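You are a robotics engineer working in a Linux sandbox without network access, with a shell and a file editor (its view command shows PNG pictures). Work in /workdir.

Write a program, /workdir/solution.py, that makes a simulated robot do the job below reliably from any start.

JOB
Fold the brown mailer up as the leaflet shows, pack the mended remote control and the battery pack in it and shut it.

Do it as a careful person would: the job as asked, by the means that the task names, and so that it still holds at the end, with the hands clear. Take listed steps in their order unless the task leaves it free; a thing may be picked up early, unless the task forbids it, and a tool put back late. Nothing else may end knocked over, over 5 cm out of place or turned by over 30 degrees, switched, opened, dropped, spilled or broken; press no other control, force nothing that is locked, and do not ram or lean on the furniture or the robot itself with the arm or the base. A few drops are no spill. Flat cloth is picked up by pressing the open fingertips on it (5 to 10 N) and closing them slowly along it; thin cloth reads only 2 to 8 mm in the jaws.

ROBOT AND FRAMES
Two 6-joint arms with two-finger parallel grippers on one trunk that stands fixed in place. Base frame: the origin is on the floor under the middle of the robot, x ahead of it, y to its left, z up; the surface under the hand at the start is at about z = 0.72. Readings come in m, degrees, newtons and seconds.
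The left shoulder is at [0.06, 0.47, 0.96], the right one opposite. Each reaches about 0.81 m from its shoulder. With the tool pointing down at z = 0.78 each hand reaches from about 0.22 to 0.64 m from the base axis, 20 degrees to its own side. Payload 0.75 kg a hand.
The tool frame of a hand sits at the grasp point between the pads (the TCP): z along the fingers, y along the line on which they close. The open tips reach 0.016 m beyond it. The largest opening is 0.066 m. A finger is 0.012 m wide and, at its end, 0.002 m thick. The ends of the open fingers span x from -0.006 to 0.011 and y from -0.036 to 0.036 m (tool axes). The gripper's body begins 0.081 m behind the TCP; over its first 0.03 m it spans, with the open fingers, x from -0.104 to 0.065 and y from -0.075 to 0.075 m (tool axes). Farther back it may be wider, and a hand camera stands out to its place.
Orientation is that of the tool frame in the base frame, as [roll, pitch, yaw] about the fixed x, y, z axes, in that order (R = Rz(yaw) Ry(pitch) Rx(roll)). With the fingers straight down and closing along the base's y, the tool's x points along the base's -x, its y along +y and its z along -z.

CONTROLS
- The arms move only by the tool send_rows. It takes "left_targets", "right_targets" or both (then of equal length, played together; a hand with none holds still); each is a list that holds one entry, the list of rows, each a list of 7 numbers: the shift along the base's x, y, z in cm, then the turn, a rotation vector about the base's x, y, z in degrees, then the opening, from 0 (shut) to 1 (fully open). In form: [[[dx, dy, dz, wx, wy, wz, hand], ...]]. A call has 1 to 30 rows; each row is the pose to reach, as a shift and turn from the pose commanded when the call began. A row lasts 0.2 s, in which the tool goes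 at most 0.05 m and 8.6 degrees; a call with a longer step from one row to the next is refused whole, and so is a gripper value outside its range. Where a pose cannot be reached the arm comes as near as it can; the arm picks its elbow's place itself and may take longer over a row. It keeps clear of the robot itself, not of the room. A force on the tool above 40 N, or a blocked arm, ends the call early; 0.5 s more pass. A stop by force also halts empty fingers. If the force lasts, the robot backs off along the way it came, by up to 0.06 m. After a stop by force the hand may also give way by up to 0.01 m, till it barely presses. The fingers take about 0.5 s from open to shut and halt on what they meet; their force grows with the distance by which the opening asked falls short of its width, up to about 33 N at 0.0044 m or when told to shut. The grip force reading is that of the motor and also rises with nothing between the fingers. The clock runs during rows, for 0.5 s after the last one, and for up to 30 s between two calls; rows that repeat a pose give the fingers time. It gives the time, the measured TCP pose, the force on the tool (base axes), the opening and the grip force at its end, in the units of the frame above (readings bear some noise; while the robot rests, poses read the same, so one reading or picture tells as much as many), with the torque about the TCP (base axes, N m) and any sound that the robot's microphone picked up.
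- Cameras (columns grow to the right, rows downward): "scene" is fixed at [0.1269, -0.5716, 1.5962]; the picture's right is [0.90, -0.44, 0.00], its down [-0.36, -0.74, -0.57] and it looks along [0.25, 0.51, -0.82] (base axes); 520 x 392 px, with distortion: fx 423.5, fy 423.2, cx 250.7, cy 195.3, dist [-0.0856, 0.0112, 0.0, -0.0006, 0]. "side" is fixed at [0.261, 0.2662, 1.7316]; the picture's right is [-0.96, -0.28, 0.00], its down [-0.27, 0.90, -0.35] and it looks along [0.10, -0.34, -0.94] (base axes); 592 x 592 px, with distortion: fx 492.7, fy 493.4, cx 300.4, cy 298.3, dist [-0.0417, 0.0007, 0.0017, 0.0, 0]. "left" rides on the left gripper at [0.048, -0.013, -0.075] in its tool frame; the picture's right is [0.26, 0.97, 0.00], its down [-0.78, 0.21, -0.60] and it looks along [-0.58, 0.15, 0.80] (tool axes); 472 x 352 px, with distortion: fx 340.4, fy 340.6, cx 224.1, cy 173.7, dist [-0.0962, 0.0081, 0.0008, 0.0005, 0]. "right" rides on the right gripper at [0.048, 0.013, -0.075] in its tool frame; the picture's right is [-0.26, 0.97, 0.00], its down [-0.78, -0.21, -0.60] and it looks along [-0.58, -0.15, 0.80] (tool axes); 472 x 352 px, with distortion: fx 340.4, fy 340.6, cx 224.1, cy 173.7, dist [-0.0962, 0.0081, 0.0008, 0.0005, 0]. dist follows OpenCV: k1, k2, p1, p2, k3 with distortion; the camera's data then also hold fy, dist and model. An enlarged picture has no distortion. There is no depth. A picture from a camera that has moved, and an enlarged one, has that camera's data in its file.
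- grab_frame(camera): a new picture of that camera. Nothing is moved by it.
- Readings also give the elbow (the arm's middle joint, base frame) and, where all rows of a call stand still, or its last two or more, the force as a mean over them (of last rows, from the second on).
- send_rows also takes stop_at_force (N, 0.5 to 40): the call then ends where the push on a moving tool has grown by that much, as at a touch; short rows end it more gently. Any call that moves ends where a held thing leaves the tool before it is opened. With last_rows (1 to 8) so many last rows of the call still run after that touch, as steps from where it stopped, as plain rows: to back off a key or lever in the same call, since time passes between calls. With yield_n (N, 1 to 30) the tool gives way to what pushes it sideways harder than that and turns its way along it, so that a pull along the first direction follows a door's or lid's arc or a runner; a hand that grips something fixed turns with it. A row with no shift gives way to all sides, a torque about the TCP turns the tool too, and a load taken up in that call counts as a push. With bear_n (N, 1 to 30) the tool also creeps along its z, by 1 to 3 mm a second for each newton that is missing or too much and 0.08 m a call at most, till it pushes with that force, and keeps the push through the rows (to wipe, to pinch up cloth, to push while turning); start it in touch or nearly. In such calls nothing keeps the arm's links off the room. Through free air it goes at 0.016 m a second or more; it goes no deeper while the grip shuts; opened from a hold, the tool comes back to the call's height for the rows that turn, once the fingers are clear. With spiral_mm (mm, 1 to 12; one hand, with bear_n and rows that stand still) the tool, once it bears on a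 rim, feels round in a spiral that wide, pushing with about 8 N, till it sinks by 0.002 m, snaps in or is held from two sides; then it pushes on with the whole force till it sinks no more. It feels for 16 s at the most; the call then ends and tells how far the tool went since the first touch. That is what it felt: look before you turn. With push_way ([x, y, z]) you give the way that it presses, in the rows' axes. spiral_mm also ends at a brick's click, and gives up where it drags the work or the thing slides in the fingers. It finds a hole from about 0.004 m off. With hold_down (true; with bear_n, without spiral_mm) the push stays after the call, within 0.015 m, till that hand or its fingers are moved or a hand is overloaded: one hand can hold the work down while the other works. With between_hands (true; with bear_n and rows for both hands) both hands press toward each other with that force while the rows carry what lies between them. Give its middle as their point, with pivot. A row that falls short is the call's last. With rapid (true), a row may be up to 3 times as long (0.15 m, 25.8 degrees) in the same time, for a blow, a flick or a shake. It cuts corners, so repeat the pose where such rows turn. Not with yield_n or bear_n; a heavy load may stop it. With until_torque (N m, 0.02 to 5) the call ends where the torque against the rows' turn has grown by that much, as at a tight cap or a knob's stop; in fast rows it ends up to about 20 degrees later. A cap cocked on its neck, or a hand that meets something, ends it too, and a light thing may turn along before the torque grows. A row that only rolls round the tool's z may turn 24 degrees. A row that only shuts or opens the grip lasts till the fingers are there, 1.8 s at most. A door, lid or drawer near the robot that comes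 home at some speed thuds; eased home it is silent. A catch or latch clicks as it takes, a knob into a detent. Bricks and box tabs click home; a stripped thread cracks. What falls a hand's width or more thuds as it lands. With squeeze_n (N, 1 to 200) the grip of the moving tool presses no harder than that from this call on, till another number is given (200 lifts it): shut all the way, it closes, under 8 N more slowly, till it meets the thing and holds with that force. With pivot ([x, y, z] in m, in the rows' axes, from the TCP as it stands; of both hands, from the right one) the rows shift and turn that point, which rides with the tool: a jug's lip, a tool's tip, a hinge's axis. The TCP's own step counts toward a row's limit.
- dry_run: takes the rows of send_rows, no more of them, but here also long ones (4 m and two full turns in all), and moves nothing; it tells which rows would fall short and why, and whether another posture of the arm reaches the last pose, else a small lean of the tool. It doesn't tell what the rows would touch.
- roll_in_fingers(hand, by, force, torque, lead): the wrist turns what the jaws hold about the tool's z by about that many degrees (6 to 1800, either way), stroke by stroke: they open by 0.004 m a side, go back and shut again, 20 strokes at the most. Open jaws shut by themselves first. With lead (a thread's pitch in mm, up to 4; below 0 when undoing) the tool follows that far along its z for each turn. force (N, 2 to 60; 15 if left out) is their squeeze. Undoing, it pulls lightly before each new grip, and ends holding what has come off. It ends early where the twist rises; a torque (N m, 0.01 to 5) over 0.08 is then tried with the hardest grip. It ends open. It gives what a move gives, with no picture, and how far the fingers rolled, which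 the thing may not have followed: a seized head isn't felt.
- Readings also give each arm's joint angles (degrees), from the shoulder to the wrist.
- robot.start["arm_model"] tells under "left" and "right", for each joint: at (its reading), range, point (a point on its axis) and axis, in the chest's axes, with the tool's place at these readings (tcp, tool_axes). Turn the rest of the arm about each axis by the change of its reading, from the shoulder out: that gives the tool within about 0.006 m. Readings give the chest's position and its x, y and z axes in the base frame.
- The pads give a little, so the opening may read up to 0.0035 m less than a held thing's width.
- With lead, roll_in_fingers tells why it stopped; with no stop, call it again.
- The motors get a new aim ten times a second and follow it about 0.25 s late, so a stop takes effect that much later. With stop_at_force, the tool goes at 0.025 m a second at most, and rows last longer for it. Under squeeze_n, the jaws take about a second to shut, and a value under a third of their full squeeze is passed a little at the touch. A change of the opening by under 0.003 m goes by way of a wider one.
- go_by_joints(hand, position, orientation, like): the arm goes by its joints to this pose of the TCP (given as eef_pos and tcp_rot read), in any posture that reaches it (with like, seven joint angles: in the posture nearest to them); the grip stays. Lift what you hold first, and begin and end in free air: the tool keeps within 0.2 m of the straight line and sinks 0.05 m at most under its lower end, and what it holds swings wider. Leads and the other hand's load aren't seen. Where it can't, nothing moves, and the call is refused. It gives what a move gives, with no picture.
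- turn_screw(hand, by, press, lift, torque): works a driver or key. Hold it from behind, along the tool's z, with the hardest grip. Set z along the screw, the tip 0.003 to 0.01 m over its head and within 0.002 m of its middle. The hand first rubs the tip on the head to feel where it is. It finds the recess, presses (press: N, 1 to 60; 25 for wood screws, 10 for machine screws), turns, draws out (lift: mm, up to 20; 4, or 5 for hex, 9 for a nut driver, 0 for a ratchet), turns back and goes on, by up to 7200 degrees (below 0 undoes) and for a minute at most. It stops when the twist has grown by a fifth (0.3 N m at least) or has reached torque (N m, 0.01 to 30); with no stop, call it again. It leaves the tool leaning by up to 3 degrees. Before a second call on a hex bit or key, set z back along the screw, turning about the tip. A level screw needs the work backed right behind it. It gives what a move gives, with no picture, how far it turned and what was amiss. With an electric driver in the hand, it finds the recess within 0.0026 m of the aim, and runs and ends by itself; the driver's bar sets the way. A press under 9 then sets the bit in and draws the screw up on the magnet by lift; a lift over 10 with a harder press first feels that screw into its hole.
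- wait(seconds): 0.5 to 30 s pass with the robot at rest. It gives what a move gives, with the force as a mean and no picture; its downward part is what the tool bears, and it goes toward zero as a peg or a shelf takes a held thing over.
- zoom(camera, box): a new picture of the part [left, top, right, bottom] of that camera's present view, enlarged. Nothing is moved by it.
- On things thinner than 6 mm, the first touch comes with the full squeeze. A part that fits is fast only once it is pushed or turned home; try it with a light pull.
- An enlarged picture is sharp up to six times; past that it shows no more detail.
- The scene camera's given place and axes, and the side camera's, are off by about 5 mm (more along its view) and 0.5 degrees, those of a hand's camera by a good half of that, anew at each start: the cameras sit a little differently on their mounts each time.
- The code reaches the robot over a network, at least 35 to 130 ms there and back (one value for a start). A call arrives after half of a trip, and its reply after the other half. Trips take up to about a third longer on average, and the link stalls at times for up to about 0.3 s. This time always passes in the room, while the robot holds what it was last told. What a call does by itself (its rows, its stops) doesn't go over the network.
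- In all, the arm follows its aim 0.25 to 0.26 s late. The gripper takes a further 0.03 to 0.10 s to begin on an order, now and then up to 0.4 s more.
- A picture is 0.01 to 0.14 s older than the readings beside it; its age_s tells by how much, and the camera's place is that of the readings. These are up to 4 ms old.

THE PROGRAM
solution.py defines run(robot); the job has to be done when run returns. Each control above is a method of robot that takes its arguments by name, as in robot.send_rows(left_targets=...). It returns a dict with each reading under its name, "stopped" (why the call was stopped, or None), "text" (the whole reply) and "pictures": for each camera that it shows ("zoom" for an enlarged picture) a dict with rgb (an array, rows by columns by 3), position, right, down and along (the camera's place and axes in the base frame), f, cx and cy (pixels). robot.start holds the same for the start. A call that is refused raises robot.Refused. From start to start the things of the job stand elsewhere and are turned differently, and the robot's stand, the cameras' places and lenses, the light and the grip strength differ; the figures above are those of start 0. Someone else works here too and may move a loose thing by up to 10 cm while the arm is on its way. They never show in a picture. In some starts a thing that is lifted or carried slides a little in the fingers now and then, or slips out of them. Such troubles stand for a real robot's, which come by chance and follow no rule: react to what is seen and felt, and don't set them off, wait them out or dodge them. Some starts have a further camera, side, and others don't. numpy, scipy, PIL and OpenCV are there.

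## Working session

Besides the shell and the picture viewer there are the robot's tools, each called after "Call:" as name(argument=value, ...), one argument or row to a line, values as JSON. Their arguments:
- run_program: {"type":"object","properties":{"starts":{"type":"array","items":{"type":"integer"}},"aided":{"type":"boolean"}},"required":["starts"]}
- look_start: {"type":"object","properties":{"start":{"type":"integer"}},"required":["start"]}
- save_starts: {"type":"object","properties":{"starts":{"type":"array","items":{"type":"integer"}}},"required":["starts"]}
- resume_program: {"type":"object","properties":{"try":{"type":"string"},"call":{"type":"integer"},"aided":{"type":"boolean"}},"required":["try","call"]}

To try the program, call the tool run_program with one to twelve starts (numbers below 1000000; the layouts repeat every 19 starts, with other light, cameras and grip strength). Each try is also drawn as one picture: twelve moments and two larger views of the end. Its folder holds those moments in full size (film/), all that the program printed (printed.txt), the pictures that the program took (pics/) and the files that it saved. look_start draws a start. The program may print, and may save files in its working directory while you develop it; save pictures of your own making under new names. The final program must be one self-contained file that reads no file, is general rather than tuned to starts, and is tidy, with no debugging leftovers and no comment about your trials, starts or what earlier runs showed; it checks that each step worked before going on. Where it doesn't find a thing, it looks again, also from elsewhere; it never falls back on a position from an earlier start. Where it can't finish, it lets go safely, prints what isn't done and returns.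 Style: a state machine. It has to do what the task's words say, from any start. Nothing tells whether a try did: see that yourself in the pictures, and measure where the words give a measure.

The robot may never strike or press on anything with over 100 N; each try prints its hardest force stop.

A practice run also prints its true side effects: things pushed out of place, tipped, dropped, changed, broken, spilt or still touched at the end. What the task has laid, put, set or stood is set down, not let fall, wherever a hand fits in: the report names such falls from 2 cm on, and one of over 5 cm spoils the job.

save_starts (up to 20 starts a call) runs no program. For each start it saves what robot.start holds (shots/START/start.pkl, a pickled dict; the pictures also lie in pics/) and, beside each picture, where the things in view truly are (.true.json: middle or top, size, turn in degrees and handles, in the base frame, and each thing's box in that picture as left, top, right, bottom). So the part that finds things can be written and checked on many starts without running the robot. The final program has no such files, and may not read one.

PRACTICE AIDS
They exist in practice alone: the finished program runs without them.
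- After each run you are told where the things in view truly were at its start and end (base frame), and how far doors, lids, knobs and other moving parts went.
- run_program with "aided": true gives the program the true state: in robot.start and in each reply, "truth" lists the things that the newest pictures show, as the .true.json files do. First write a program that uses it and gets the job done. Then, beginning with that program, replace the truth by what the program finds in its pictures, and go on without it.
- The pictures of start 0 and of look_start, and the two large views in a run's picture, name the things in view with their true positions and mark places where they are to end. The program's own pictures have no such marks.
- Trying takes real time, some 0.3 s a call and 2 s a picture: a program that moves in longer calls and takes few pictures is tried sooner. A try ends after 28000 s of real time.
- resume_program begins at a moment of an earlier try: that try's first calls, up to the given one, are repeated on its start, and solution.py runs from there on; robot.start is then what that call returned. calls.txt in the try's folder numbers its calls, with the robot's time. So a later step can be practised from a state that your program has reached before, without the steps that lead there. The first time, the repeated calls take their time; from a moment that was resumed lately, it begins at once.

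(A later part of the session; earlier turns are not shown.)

```bash
cd /workdir && wc -l src/*.py dev/*.py
```

```text
   372 src/a_base.py
   179 src/b_model.py
   235 src/c_move.py
   320 src/d_see.py
   425 src/e_hands.py
   205 src/f_job.py
     4 src/z_run.py
    11 dev/a3.py
    24 dev/a3b.py
    39 dev/a3c.py
    20 dev/a3d.py
    15 dev/a4.py
     7 dev/a5.py
     3 dev/cal0.py
    53 dev/dry.py
    57 dev/dry2.py
    17 dev/dry3.py
    19 dev/e1.py
    13 dev/e10.py
    21 dev/e11.py
    24 dev/e12.py
    11 dev/e13.py
     5 dev/e14.py
    22 dev/e15.py
     4 dev/e16.py
    25 dev/e17.py
    19 dev/e18.py
     6 dev/e19.py
    18 dev/e2.py
    29 dev/e20.py
    24 dev/e21.py
    24 dev/e22.py
    19 dev/e23.py
     8 dev/e24.py
     6 dev/e25.py
     3 dev/e26.py
     8 dev/e27.py
     7 dev/e28.py
     4 dev/e29.py
    28 dev/e3.py
    11 dev/e30.py
     8 dev/e31.py
    13 dev/e32.py
     9 dev/e33.py
    15 dev/e34.py
     8 dev/e35.py
     4 dev/e36.py
    19 dev/e37.py
    18 dev/e38.py
    23 dev/e39.py
    32 dev/e4.py
     9 dev/e40.py
     9 dev/e41.py
     9 dev/e42.py
    15 dev/e43.py
     9 dev/e44.py
     9 dev/e45.py
    20 dev/e5.py
    16 dev/e6.py
    27 dev/e7.py
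    34 dev/e8.py
    19 dev/e9.py
    50 dev/flat.py
    14 dev/g1.py
     9 dev/g2.py
     6 dev/g3.py
     9 dev/g4.py
    10 dev/g5.py
     8 dev/g6.py
     9 dev/g7.py
    16 dev/g8.py
     5 dev/g9.py
   105 dev/geo.py
    23 dev/geo0.py
   137 dev/h.py
    14 dev/hi.py
    31 dev/kin.py
    15 dev/ld.py
    12 dev/lib.py
    18 dev/lk.py
     9 dev/mk.py
    10 dev/mk2.py
    18 dev/mont.py
    15 dev/pk.py
   532 dev/prim.py
   331 dev/prim_old.py
    23 dev/rect.py
    10 dev/t1.py
    17 dev/ti.py
    24 dev/tm.py
    12 dev/tr.py
    20 dev/va.py
    37 dev/x2.py
    68 dev/x3.py
    75 dev/xlib.py
  4361 total
```

```bash
cd /workdir && cat src/a_base.py src/b_model.py
```

```text
import re
from collections import Counter
from functools import partial

import numpy as np
import cv2
from scipy.spatial.transform import Rotation

TABLE = 0.72
HANDS = ("left", "right")
X, Y, Z = np.eye(3)


class Trouble(Exception):
    """A step did not work out."""


class GiveUp(Exception):
    """A step has failed too often."""


class Slip(Trouble):
    """What a hand carried has left it."""


# ---------------------------------------------------------------- geometry

def unit(v):
    v = np.asarray(v, float)
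    return v / np.linalg.norm(v)


def spin(vector):
    """Rotation matrix of a rotation vector in radians."""
    return cv2.Rodrigues(np.asarray(vector, float))[0]


def turn(axis, degrees):
    return spin(np.asarray(axis, float) * np.radians(degrees))


def log_turn(R):
    return Rotation.from_matrix(R).as_rotvec()


def tool_axes(along, closing):
    """Tool frame with the fingers along one direction, closing along another."""
    z = unit(along)
    y = unit(closing - z * np.dot(closing, z))
    return np.column_stack([np.cross(y, z), y, z])


def rot_z(a):
    c, s = np.cos(a), np.sin(a)
    return np.array([[c, -s, 0], [s, c, 0], [0, 0, 1.0]])


def rot_y(a):
    c, s = np.cos(a), np.sin(a)
    return np.array([[c, 0, s], [0, 1.0, 0], [-s, 0, c]])


def wrap(a):
    return (a + np.pi) % (2 * np.pi) - np.pi


def camera_pose(picture):
    u, _, v = np.linalg.svd(np.column_stack([picture["right"], picture["down"], picture["along"]]))
    return u @ v, np.array(picture["position"], float)


# ---------------------------------------------------------------- the arms

UPPER_ARM = np.array([0.05955, 0.0, 0.3])
FOREARM, HAND_LENGTH = 0.3, 0.1997
TIP = np.array([0.0025, 0.0, 0.016])        # middle of the fingertips, from the TCP
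FULL_OPENING = 0.066
JOINT_LOW = np.radians([-175, -104, 2, -175, -105, -175])
JOINT_HIGH = np.radians([175, 70, 178, 175, 126, 175])
STIFFNESS = np.array([80.0, 280.0, 160.0, 25.0, 60.0, 10.0])        # N m per radian
SAG = np.radians([0, 0.125, 0.115, 0.85, 0.5, 0])                    # per N m of weight
SLACK = np.radians([0.28, 0.17, 0.42, 0.17, 0.15, 0.35])             # friction band
SLACK_PER_LOAD = np.radians([0, 0.062, 0, 0, 0, 0])


class Arm:
    """One arm: its kinematics, their calibration and its friction."""

    def __init__(self, name, reply):
        self.name = name
        self.side = 1 if name == "left" else -1
        self.signs = np.array([-1, 1, 1, -1, 1, -1]) if name == "left" else np.ones(6)
        self.shoulder = np.array([0.06, 0.47 * self.side, 0.96])
        self.offsets, self.stand, self.mount = np.zeros((3, 6))
        self.leaning = np.zeros(6)      # which way each joint last moved
        self.trim = np.zeros(6)         # correction learnt from the readings
        self.push = np.zeros(3)
        self.grip = 1.0
        self.lost = True                # the commanded pose is known only roughly
        self.read(reply)
        self.goal = self.q.copy()
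        self.aim = self.chain(self.q)[:2]
        axes, place = camera_pose(reply["pictures"][name])
        self.eye = self.axes.T @ axes, self.axes.T @ (place - self.tcp) - TIP       # the camera, from the fingertips

    def read(self, reply):
        name = self.name
        rough = np.radians(reply[name + "_joint angles"])[[0, 1, 3, 4, 5, 6]] * self.signs
        self.tcp = np.array(reply[name + "_eef_pos"], float)
        self.axes = Rotation.from_euler("xyz", reply[name + "_tcp_rot"], degrees=True).as_matrix()
        fine = self.solve(self.tcp, self.axes, rough)
        self.q = fine if fine is not None and np.abs(fine - rough).max() < 0.02 else rough
        self.opening = reply[name + "_opening"]
        self.force = np.array(reply[name + "_wrist_force"], float)

    def chain(self, q):
        """TCP, tool axes, and a point and the axis of each joint."""
        waist = rot_z(q[0])
        upper = waist @ rot_y(q[1])
        fore = upper @ rot_y(q[2])
        rolled = fore @ rot_z(q[3])
        R = rolled @ rot_y(q[4]) @ rot_z(q[5])
        elbow = self.shoulder + upper @ UPPER_ARM
        wrist = elbow + fore[:, 2] * FOREARM
        points = np.array([self.shoulder, self.shoulder, elbow, wrist, wrist, wrist])
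        axes = np.array([Z, waist[:, 1], waist[:, 1], fore[:, 2], rolled[:, 1], R[:, 2]])
        return wrist + R[:, 2] * HAND_LENGTH, R, points, axes

    def solve(self, tcp, R, near=None):
        """Joint angles for a TCP pose, or None where it is out of reach."""
        w = tcp - R[:, 2] * HAND_LENGTH - self.shoulder
        upper, kink = np.linalg.norm(UPPER_ARM), np.arctan2(UPPER_ARM[0], UPPER_ARM[2])
        c = (w @ w - upper ** 2 - FOREARM ** 2) / (2 * upper * FOREARM)
        if abs(c) > 1:
            return None
        bend = np.arccos(c)
        lift = np.arctan2(np.hypot(w[0], w[1]), w[2]) - np.arctan2(FOREARM * np.sin(bend), upper + FOREARM * c)
        waist = np.arctan2(w[1], w[0])
        M = (rot_z(waist) @ rot_y(lift + bend)).T @ R
        q = np.array([waist, lift - kink, bend + kink, np.arctan2(M[1, 2], M[0, 2]),
                      np.arccos(np.clip(M[2, 2], -1, 1)), np.arctan2(M[2, 1], -M[2, 0])])
        if near is not None:
            other = np.r_[q[:3], wrap(q[3] + np.pi), -q[4], wrap(q[5] + np.pi)]
            if np.abs(other - near).sum() < np.abs(q - near).sum():
                return other
        return q

    def pose(self, q=None):
        """True place of the fingertips and true tool axes."""
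        tcp, R = self.chain((self.q if q is None else q) + self.offsets)[:2]
        tilt = spin(self.stand[3:])
        return self.shoulder + self.stand[:3] + tilt @ (tcp + R @ TIP - self.shoulder), tilt @ R

    def joints_for(self, tip, R):
        """Readings at which the fingertips truly have this pose, or None."""
        tilt = spin(self.stand[3:]).T
        q = self.solve(self.shoulder + tilt @ (tip - R @ TIP - self.shoulder - self.stand[:3]), tilt @ R)
        return None if q is None else q - self.offsets

    def room(self, tip, R):
        """Degrees left to the nearest joint limit or to the stretched wrist."""
        q = self.joints_for(tip, R)
        if q is None:
            return -90.0
        return np.degrees(min((q - JOINT_LOW).min(), (JOINT_HIGH - q).min(), q[4] - 0.1, q[2] - 0.35))

    def weight(self, q):
        """Torque of the arm's own weight on each joint."""
        _, R, points, axes = self.chain(q)
        elbow, wrist = points[2], points[3]
        torque = np.zeros(6)
        for mass, centre, n in ((0.97, 0.3 * self.shoulder + 0.7 * elbow, 2), (0.85, 0.6 * elbow + 0.4 * wrist, 3),
                                (0.45, 0.25 * elbow + 0.75 * wrist, 4), (0.72, wrist + R @ [-0.01, 0, 0.1], 6)):
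            arm = centre - points[:n]
            torque[:n] += 9.81 * mass * (arm[:, 0] * axes[:n, 1] - arm[:, 1] * axes[:n, 0])
        return torque

    def jacobian(self, q):
        tcp, R, points, axes = self.chain(q)
        return np.cross(axes, tcp + R @ TIP - points).T

    def command(self, q, push):
        """TCP pose to ask for, so that the arm comes to rest at q and pushes with this force."""
        load, effort = self.weight(q), self.jacobian(q).T @ push
        self.leaning = np.clip(self.leaning + (q - self.goal) / np.radians(0.15), -1, 1)
        self.goal, self.push = q, push
        self.slack = SLACK + SLACK_PER_LOAD * np.abs(load - effort)
        return self.chain(q - SAG * load + self.slack * self.leaning + self.trim + effort / STIFFNESS)[:2]

    def miss(self):
        """Where the fingertips are, from where they were to go."""
        return self.pose()[0] - self.pose(self.goal)[0]

    def correct(self):
        """Trim the command by what the joints fell short."""
        short = self.goal - self.q
        wrong = np.abs(short) > np.radians([0.07, 0.07, 0.08, 0.25, 0.2, 0.5])
        back = wrong & (short * self.leaning < 0)
        self.leaning = np.where(back, np.sign(short), self.leaning)
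        self.trim += np.where(wrong, short, 0) - 0.6 * back * self.slack * np.sign(short)
        self.trim = np.clip(self.trim, -0.025, 0.025)


class Way:
    """Rows for one hand, built piece by piece from where it was last sent."""

    def __init__(self, arm):
        self.arm = arm
        self.q, self.grip, self.push = arm.goal, arm.grip, arm.push
        self.tip, self.R = arm.pose(arm.goal)
        self.rows = []

    def add(self, q):
        if q is None or (q < JOINT_LOW).any() or (q > JOINT_HIGH).any() or np.abs(q - self.q).max() > 1.0:
            raise Trouble("the %s arm cannot reach there" % self.arm.name)
        (first, before), (last, after) = self.arm.chain(self.q)[:2], self.arm.chain(q)[:2]
        n = int(max(np.linalg.norm(last - first) / 0.09, np.linalg.norm(log_turn(after @ before.T)) / 0.33)) + 1
        self.rows += [(self.q + (q - self.q) * (k + 1) / n, self.grip, self.push) for k in range(n)]
        self.q = q

    def to(self, tip=None, R=None, grip=None, push=None, step=0.025, degrees=6.0):
        """Go straight to a pose of the fingertips."""
        tip = self.tip if tip is None else np.asarray(tip, float)
        R = self.R if R is None else R
        start, end = self.push, self.push if push is None else np.asarray(push, float)
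        self.grip = self.grip if grip is None else grip
        about = log_turn(R @ self.R.T)
        n = int(max(np.linalg.norm(tip - self.tip) / step, np.degrees(np.linalg.norm(about)) / degrees) + 0.999) or 1
        for s in np.arange(1, n + 1) / n:
            self.push = start + (end - start) * s
            self.add(self.arm.joints_for(self.tip + (tip - self.tip) * s, spin(about * s) @ self.R))
        self.tip, self.R = tip, R
        return self

    def by(self, shift, **more):
        return self.to(self.tip + shift, **more)

    def stay(self, rows=1):
        for _ in range(rows):
            self.add(self.q)
        return self

    def swing(self, tip, R, grip=None):
        """Go to a pose through free air, the fingertips straight, the wrist by its joints."""
        tip = np.asarray(tip, float)
        first, last = self.q, self.arm.joints_for(tip, R)
        if last is None:
            raise Trouble("the %s arm cannot reach there" % self.arm.name)
        self.grip = self.grip if grip is None else grip
        n = int(max(np.linalg.norm(tip - self.tip) / 0.06, np.abs(last - first).max() / 0.24) + 2)
        for s in np.arange(1, n + 1) / n:
            s = 0.5 * s + 0.25 * (1 - np.cos(np.pi * s))
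            q = first + (last - first) * s
            for _ in range(3):
                error = self.tip + (tip - self.tip) * s - self.arm.pose(q)[0]
                q[:3] += np.linalg.lstsq(self.arm.jacobian(q)[:, :3], error, rcond=1e-2)[0]
            self.add(q)
        self.tip, self.R = tip, R
        return self


class Body:
    """Both arms, and the calls that move them."""

    def __init__(self, robot):
        self.robot = robot
        self.arms = {name: Arm(name, robot.start) for name in HANDS}
        self.left, self.right = self.arms["left"], self.arms["right"]
        self.reply = robot.start
        self.clicks, self.carrying = 0, False

    def take(self, reply):
        self.reply = reply
        for arm in self.arms.values():
            arm.read(reply)
        self.clicks += reply["text"].lower().count("click")

    def steer(self, arm, tcp, R):
        """Command a pose outright, so that the commanded pose is known exactly afterwards."""
        like = np.insert(np.degrees(arm.goal * arm.signs), 2, 0.0)
        angles = Rotation.from_matrix(R).as_euler("xyz", degrees=True)
        for _ in range(3):
            self.take(self.robot.go_by_joints(hand=arm.name, position=tcp.tolist(), orientation=angles.tolist(),
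                                              like=like.tolist()))
            if not self.reply["stopped"]:
                arm.aim, arm.lost = (tcp, R), False
                return
            self.halted()
        raise Trouble(self.reply["stopped"])

    def halted(self):
        """After a stop the robot commands both hands to where they are."""
        for arm in self.arms.values():
            arm.aim, arm.lost = (arm.tcp, arm.axes), True

    def regain(self, arm):
        """Make sure of the commanded pose of a hand that stands in free air."""
        if arm.lost or np.linalg.norm(arm.miss()) > 0.008:
            arm.trim[:] = 0
            self.steer(arm, *arm.command(arm.goal, np.zeros(3)))

    def send(self, ways, first, **options):
        """Send up to 30 rows in one call; tell how many of them ran."""
        targets, aims, long_rows = {}, {}, False
        for way in ways:
            arm, rows = way.arm, []
            before = arm.aim
            for q, grip, push in way.rows[first:first + 30]:
                tcp, R = arm.command(q, push)
                rows.append([*((tcp - arm.aim[0]) * 100), *np.degrees(log_turn(R @ arm.aim[1].T)), grip])
                long_rows |= np.linalg.norm(tcp - before[0]) > 0.049
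                long_rows |= np.linalg.norm(log_turn(R @ before[1].T)) > 0.148
                before, arm.grip = (tcp, R), grip
            targets[arm.name + "_targets"] = [np.array(rows).tolist()]
            aims[arm] = before
        if long_rows:
            targets["rapid"] = True
        self.take(self.robot.send_rows(**targets, **options))
        for arm, aim in aims.items():
            arm.aim = aim
        stop = self.reply["stopped"] or ""
        if not stop and "out of reach" not in self.reply["text"]:
            return len(rows)
        row = re.search(r"row (\d+)", stop)
        done = int(row.group(1)) if row else len(rows)
        for way in ways:
            way.arm.goal, way.arm.grip, way.arm.push = way.rows[first + done - 1]
        self.resume(aims, stop)
        return done

    def resume(self, moving, stop):
        """Take the hands up again after a call that was cut short."""
        harmless = "left the tool" in stop or not stop
        if stop:
            self.halted()
        for arm in moving:
            self.steer(arm, *(arm.command(arm.goal, arm.push) if harmless else arm.command(arm.q, np.zeros(3))))
        if not harmless:
            raise Trouble(stop)
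        for arm in self.arms.values():
            if arm.lost:
                self.play(Way(arm).stay())
        if stop and self.carrying:
            raise Slip(stop)

    def play(self, *ways, **options):
        """Send the rows of one or two hands."""
        count, first = max(len(way.rows) for way in ways), 0
        for way in ways:
            way.stay(count - len(way.rows))
        while first < count:
            first += self.send(ways, first, **options)

    def settle(self, *arms, within=0.001, tries=3):
        """Bring hands that stand in free air closely to where they were sent."""
        for _ in range(tries):
            off = [arm for arm in arms if np.linalg.norm(arm.miss()) > within]
            if not off:
                return
            for arm in off:
                arm.correct()
            self.play(*[Way(arm).stay() for arm in off])

    def go(self, *ways, within=0.001):
        """Play rows that end in free air, and settle there."""
        for way in ways:
            way.arm.trim *= 0.5
        self.play(*ways)
        self.settle(*[way.arm for way in ways], within=within)

    def wait(self, seconds):
        self.take(self.robot.wait(seconds=seconds))


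# ---------------------------------------------------------------- the mailer
# Millimetres in the mailer's frame: x to its right, y toward the lid, z up from the table.

CARD = 3.0
WALL_Y, EAR_X, SIDE_X, TOP_X, INNER_X, RIM_X = 59.0, 95.0, 98.2, 159.4, 166.1, 224.5
LID_Y, WING_X, FLAP_Y = 120.0, 87.0, 234.0
OUTLINE_POINTS = 80


def mirrored(half):
    return half + [(-x, y) for x, y in half[::-1]]


def mailer_panels():
    """Each panel's parent, a point of its crease, its outward direction and its outline when flat."""
    panels = {
        "base": (None, None, None, mirrored([(SIDE_X, -WALL_Y), (SIDE_X, WALL_Y)])),
        "front": ("base", (0, -WALL_Y), -Y, mirrored(
            [(0.1, -109.5), (5.5, -111), (9.2, -114.5), (10.6, -120), (EAR_X, -120), (EAR_X, -WALL_Y)])),
        "back": ("base", (0, WALL_Y), Y, mirrored([(EAR_X, WALL_Y), (EAR_X, LID_Y)])),
        "lid": ("back", (0, LID_Y), Y, mirrored([(87.5, LID_Y), (87.5, FLAP_Y)])),
        "flap": ("lid", (0, FLAP_Y), Y, mirrored(
            [(82.3, FLAP_Y), (82.3, 267), (80.5, 275), (76, 282), (69, 287), (61, 288.7)]))}
    ear = [(EAR_X, 61.8), (146, 61.8), (149.3, 65.5), (149.3, 102.3), (125, 115.7), (EAR_X, 118.3)]
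    wing = [(87.5, 122.5), (95.5, 124), (104, 128), (113, 135), (121.5, 144.5), (130, 156.5), (138.8, 171),
            (138.8, 209.5), (87.5, 227.5)]
    inner = [(INNER_X, -56.3), (RIM_X, -53.3), (RIM_X, -42.5), (227.5, -40), (227.5, -22), (RIM_X, -19.5)]
    inner += [(x, -y) for x, y in inner[::-1]]
    outer = [(SIDE_X, -60.5), (TOP_X, -60.5), (TOP_X, 60.5), (SIDE_X, 60.5)]
    top = [(TOP_X, -56.5), (INNER_X, -56.5), (INNER_X, 56.5), (TOP_X, 56.5)]
    for s in (1, -1):
        for name, parent, x, outline in (
                ("front ear", "front", EAR_X, [(x, -y) for x, y in ear[::-1]]), ("back ear", "back", EAR_X, ear),
                ("wing", "lid", WING_X, wing), ("outer", "base", SIDE_X, outer),
                ("top", ("outer", s), TOP_X, top), ("inner", ("top", s), INNER_X, inner)):
            panels[name, s] = (parent, (s * x, 0), s * X, [(s * u, v) for u, v in outline[::s]])
    return panels


PANELS = mailer_panels()
NAMES = list(PANELS)
PARENT = [NAMES.index(PANELS[name][0]) if PANELS[name][0] else None for name in NAMES]
HINGE = np.array([[*(PANELS[name][1] or (0, 0)), CARD / 2] for name in NAMES], float)
CREASE = np.array([Z if name == "base" else np.cross(PANELS[name][2], Z) for name in NAMES])
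OUTLINES = [np.array(PANELS[name][3], float) for name in NAMES]
CORNERS = [np.array([[x, y, z] for x, y in outline for z in (0, CARD)]) for outline in OUTLINES]


def carried_by():
    """Which panels (rows) move with which crease (columns); the base's turn counts as the first crease."""
    table = np.eye(len(NAMES), dtype=bool)
    for k in range(1, len(NAMES)):
        table[k] |= table[PARENT[k]]
    return table


def blank_map():
    """The flat blank as a picture of panel numbers, two pixels to the millimetre."""
    picture = np.full((1200, 1200), 255, np.uint8)
    for k, outline in enumerate(OUTLINES):
        cv2.fillPoly(picture, [np.round(outline * 2 + 600).astype(np.int32)], k)
    return picture


def rim_samples(spacing=4.5):
    """Points along the panels' outlines, their outward normals, their panels, and whether the card is cut there."""
    points, normals, owners = [], [], []
    for k, outline in enumerate(OUTLINES):
        sense = np.sign(cv2.contourArea(outline.astype(np.float32), True))
        for a, b in zip(outline, np.roll(outline, -1, axis=0)):
            count = int(np.linalg.norm(b - a) / spacing)
            points += [[*(a + (b - a) * (i + 0.5) / count), CARD / 2] for i in range(count)]
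            normals += [sense * unit([b[1] - a[1], a[0] - b[0], 0]) for _ in range(count)]
            owners += [k] * count
    points, normals, owners = np.array(points), np.array(normals), np.array(owners)
    beyond = np.round((points + 1.5 * normals) * 2 + 600).astype(int)
    joined = [other != 255 and (PARENT[other] == k or PARENT[k] == other)
              for k, other in zip(owners, BLANK[beyond[:, 1], beyond[:, 0]])]
    return points, normals, owners, ~np.array(joined)


CARRIED, BLANK = carried_by(), blank_map()
RIM, RIM_NORMAL, RIM_PANEL, RIM_CUT = rim_samples()


class Place:
    """A place and a turn on the table."""

    def __init__(self, x, y, yaw):
        self.state = np.array([x, y, yaw], float)       # mm and degrees

    @property
    def origin(self):
        return np.array([self.state[0] / 1000, self.state[1] / 1000, TABLE])

    @property
    def axes(self):
        return turn(Z, self.state[2])

    def within(self, point):
        return (np.asarray(point, float) - self.origin) @ self.axes * 1000


class Mailer(Place):
    """Where the mailer lies; its state goes on with the angles of the creases."""

    def __init__(self, x, y, yaw):
        super().__init__(x, y, yaw)
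        self.state = np.r_[self.state, np.zeros(len(NAMES) - 1)]

    def __getitem__(self, crease):
        return self.state[figure(crease)]

    def __setitem__(self, crease, degrees):
        self.state[figure(crease)] = degrees

    def frames(self):
        """For each panel, the turn and the shift (mm) that take it from the flat blank to where it is."""
        turns, shifts = [self.axes], [self.origin * 1000]
        for k in range(1, len(NAMES)):
            bend, R = turn(CREASE[k], self.state[k + 2]), turns[PARENT[k]]
            turns.append(R @ bend)
            shifts.append(shifts[PARENT[k]] + R @ (HINGE[k] - bend @ HINGE[k]))
        return np.array(turns), np.array(shifts)

    def cover(self, views):
        """Card pixels less table pixels under the model."""
        solids = [corners @ R.T + shift for corners, R, shift in zip(CORNERS, *self.frames())]
        return sum(view.poll(view.votes["card"], solids) for view in views)


def figure(crease):
    """Where a crease's angle stands in the mailer's state."""
    return NAMES.index(crease) + 2


class Item(Place):
    """A block-shaped thing to pack; its x runs along its length."""

    def __init__(self, name, colour, length, width, height):
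        super().__init__(0, 0, 0)
        self.name, self.colour = name, colour
        self.postures = (length, width, height), (length, height, width)
        self.size = self.postures[0]

    def solid(self):
        length, width, height = self.size
        corners = [(x * length / 2, y * width / 2, z) for x in (-1, 1) for y in (-1, 1) for z in (1, height - 1)]
        return corners @ self.axes.T + self.origin * 1000

    def contrast(self, view, gaps):
        """How much it stands out at the visible points of its outline, between places these gaps (mm) to both sides."""
        hull = cv2.convexHull(view.project(self.solid()).astype(np.float32))[:, 0]
        sides = np.roll(hull, -1, axis=0) - hull
        lengths = np.linalg.norm(sides, axis=1) + 1e-6
        along = (np.arange(OUTLINE_POINTS) + 0.5) / OUTLINE_POINTS * lengths.sum()
        k = np.searchsorted(np.cumsum(lengths), along)
        ways = sides[k] / lengths[k, None]
        points = hull[k] + ways * (along - np.cumsum(lengths)[k] + lengths[k])[:, None]
        scale = view.focal[0] / np.linalg.norm(self.origin * 1000 - view.place)
        out = ways[:, ::-1] * [1, -1] * np.multiply(gaps, scale)[:, None, None]
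        inner, outer = (sample(view.tones[self.colour], points + side * out) for side in (-1, 1))
        free = sample(view.free, points - out) * sample(view.free, points + out) > 0.9
        return (inner - outer)[free]

    def cover(self, views):
        return sum(np.clip(self.contrast(view, (1.2, 3, 7)), -0.1, 0.4).sum() for view in views) * 10

    def showing(self, views, least=0.6):
        """The share of its outline that shows; that much of it at least must be in sight, and it must have its colour."""
        steps = np.concatenate([self.contrast(view, [3]) for view in views])
        votes = sum(view.poll(view.votes[self.colour], [self.solid()]) for view in views)
        area = sum(view.poll(view.free, [self.solid()]) for view in views)
        self.q = len(steps) / OUTLINE_POINTS / len(views), votes / (area + 1), np.median(np.r_[steps, 0])
        if len(steps) < least * OUTLINE_POINTS * len(views) or votes < 0:
            return 0
        return np.mean(steps > 0.18)
```

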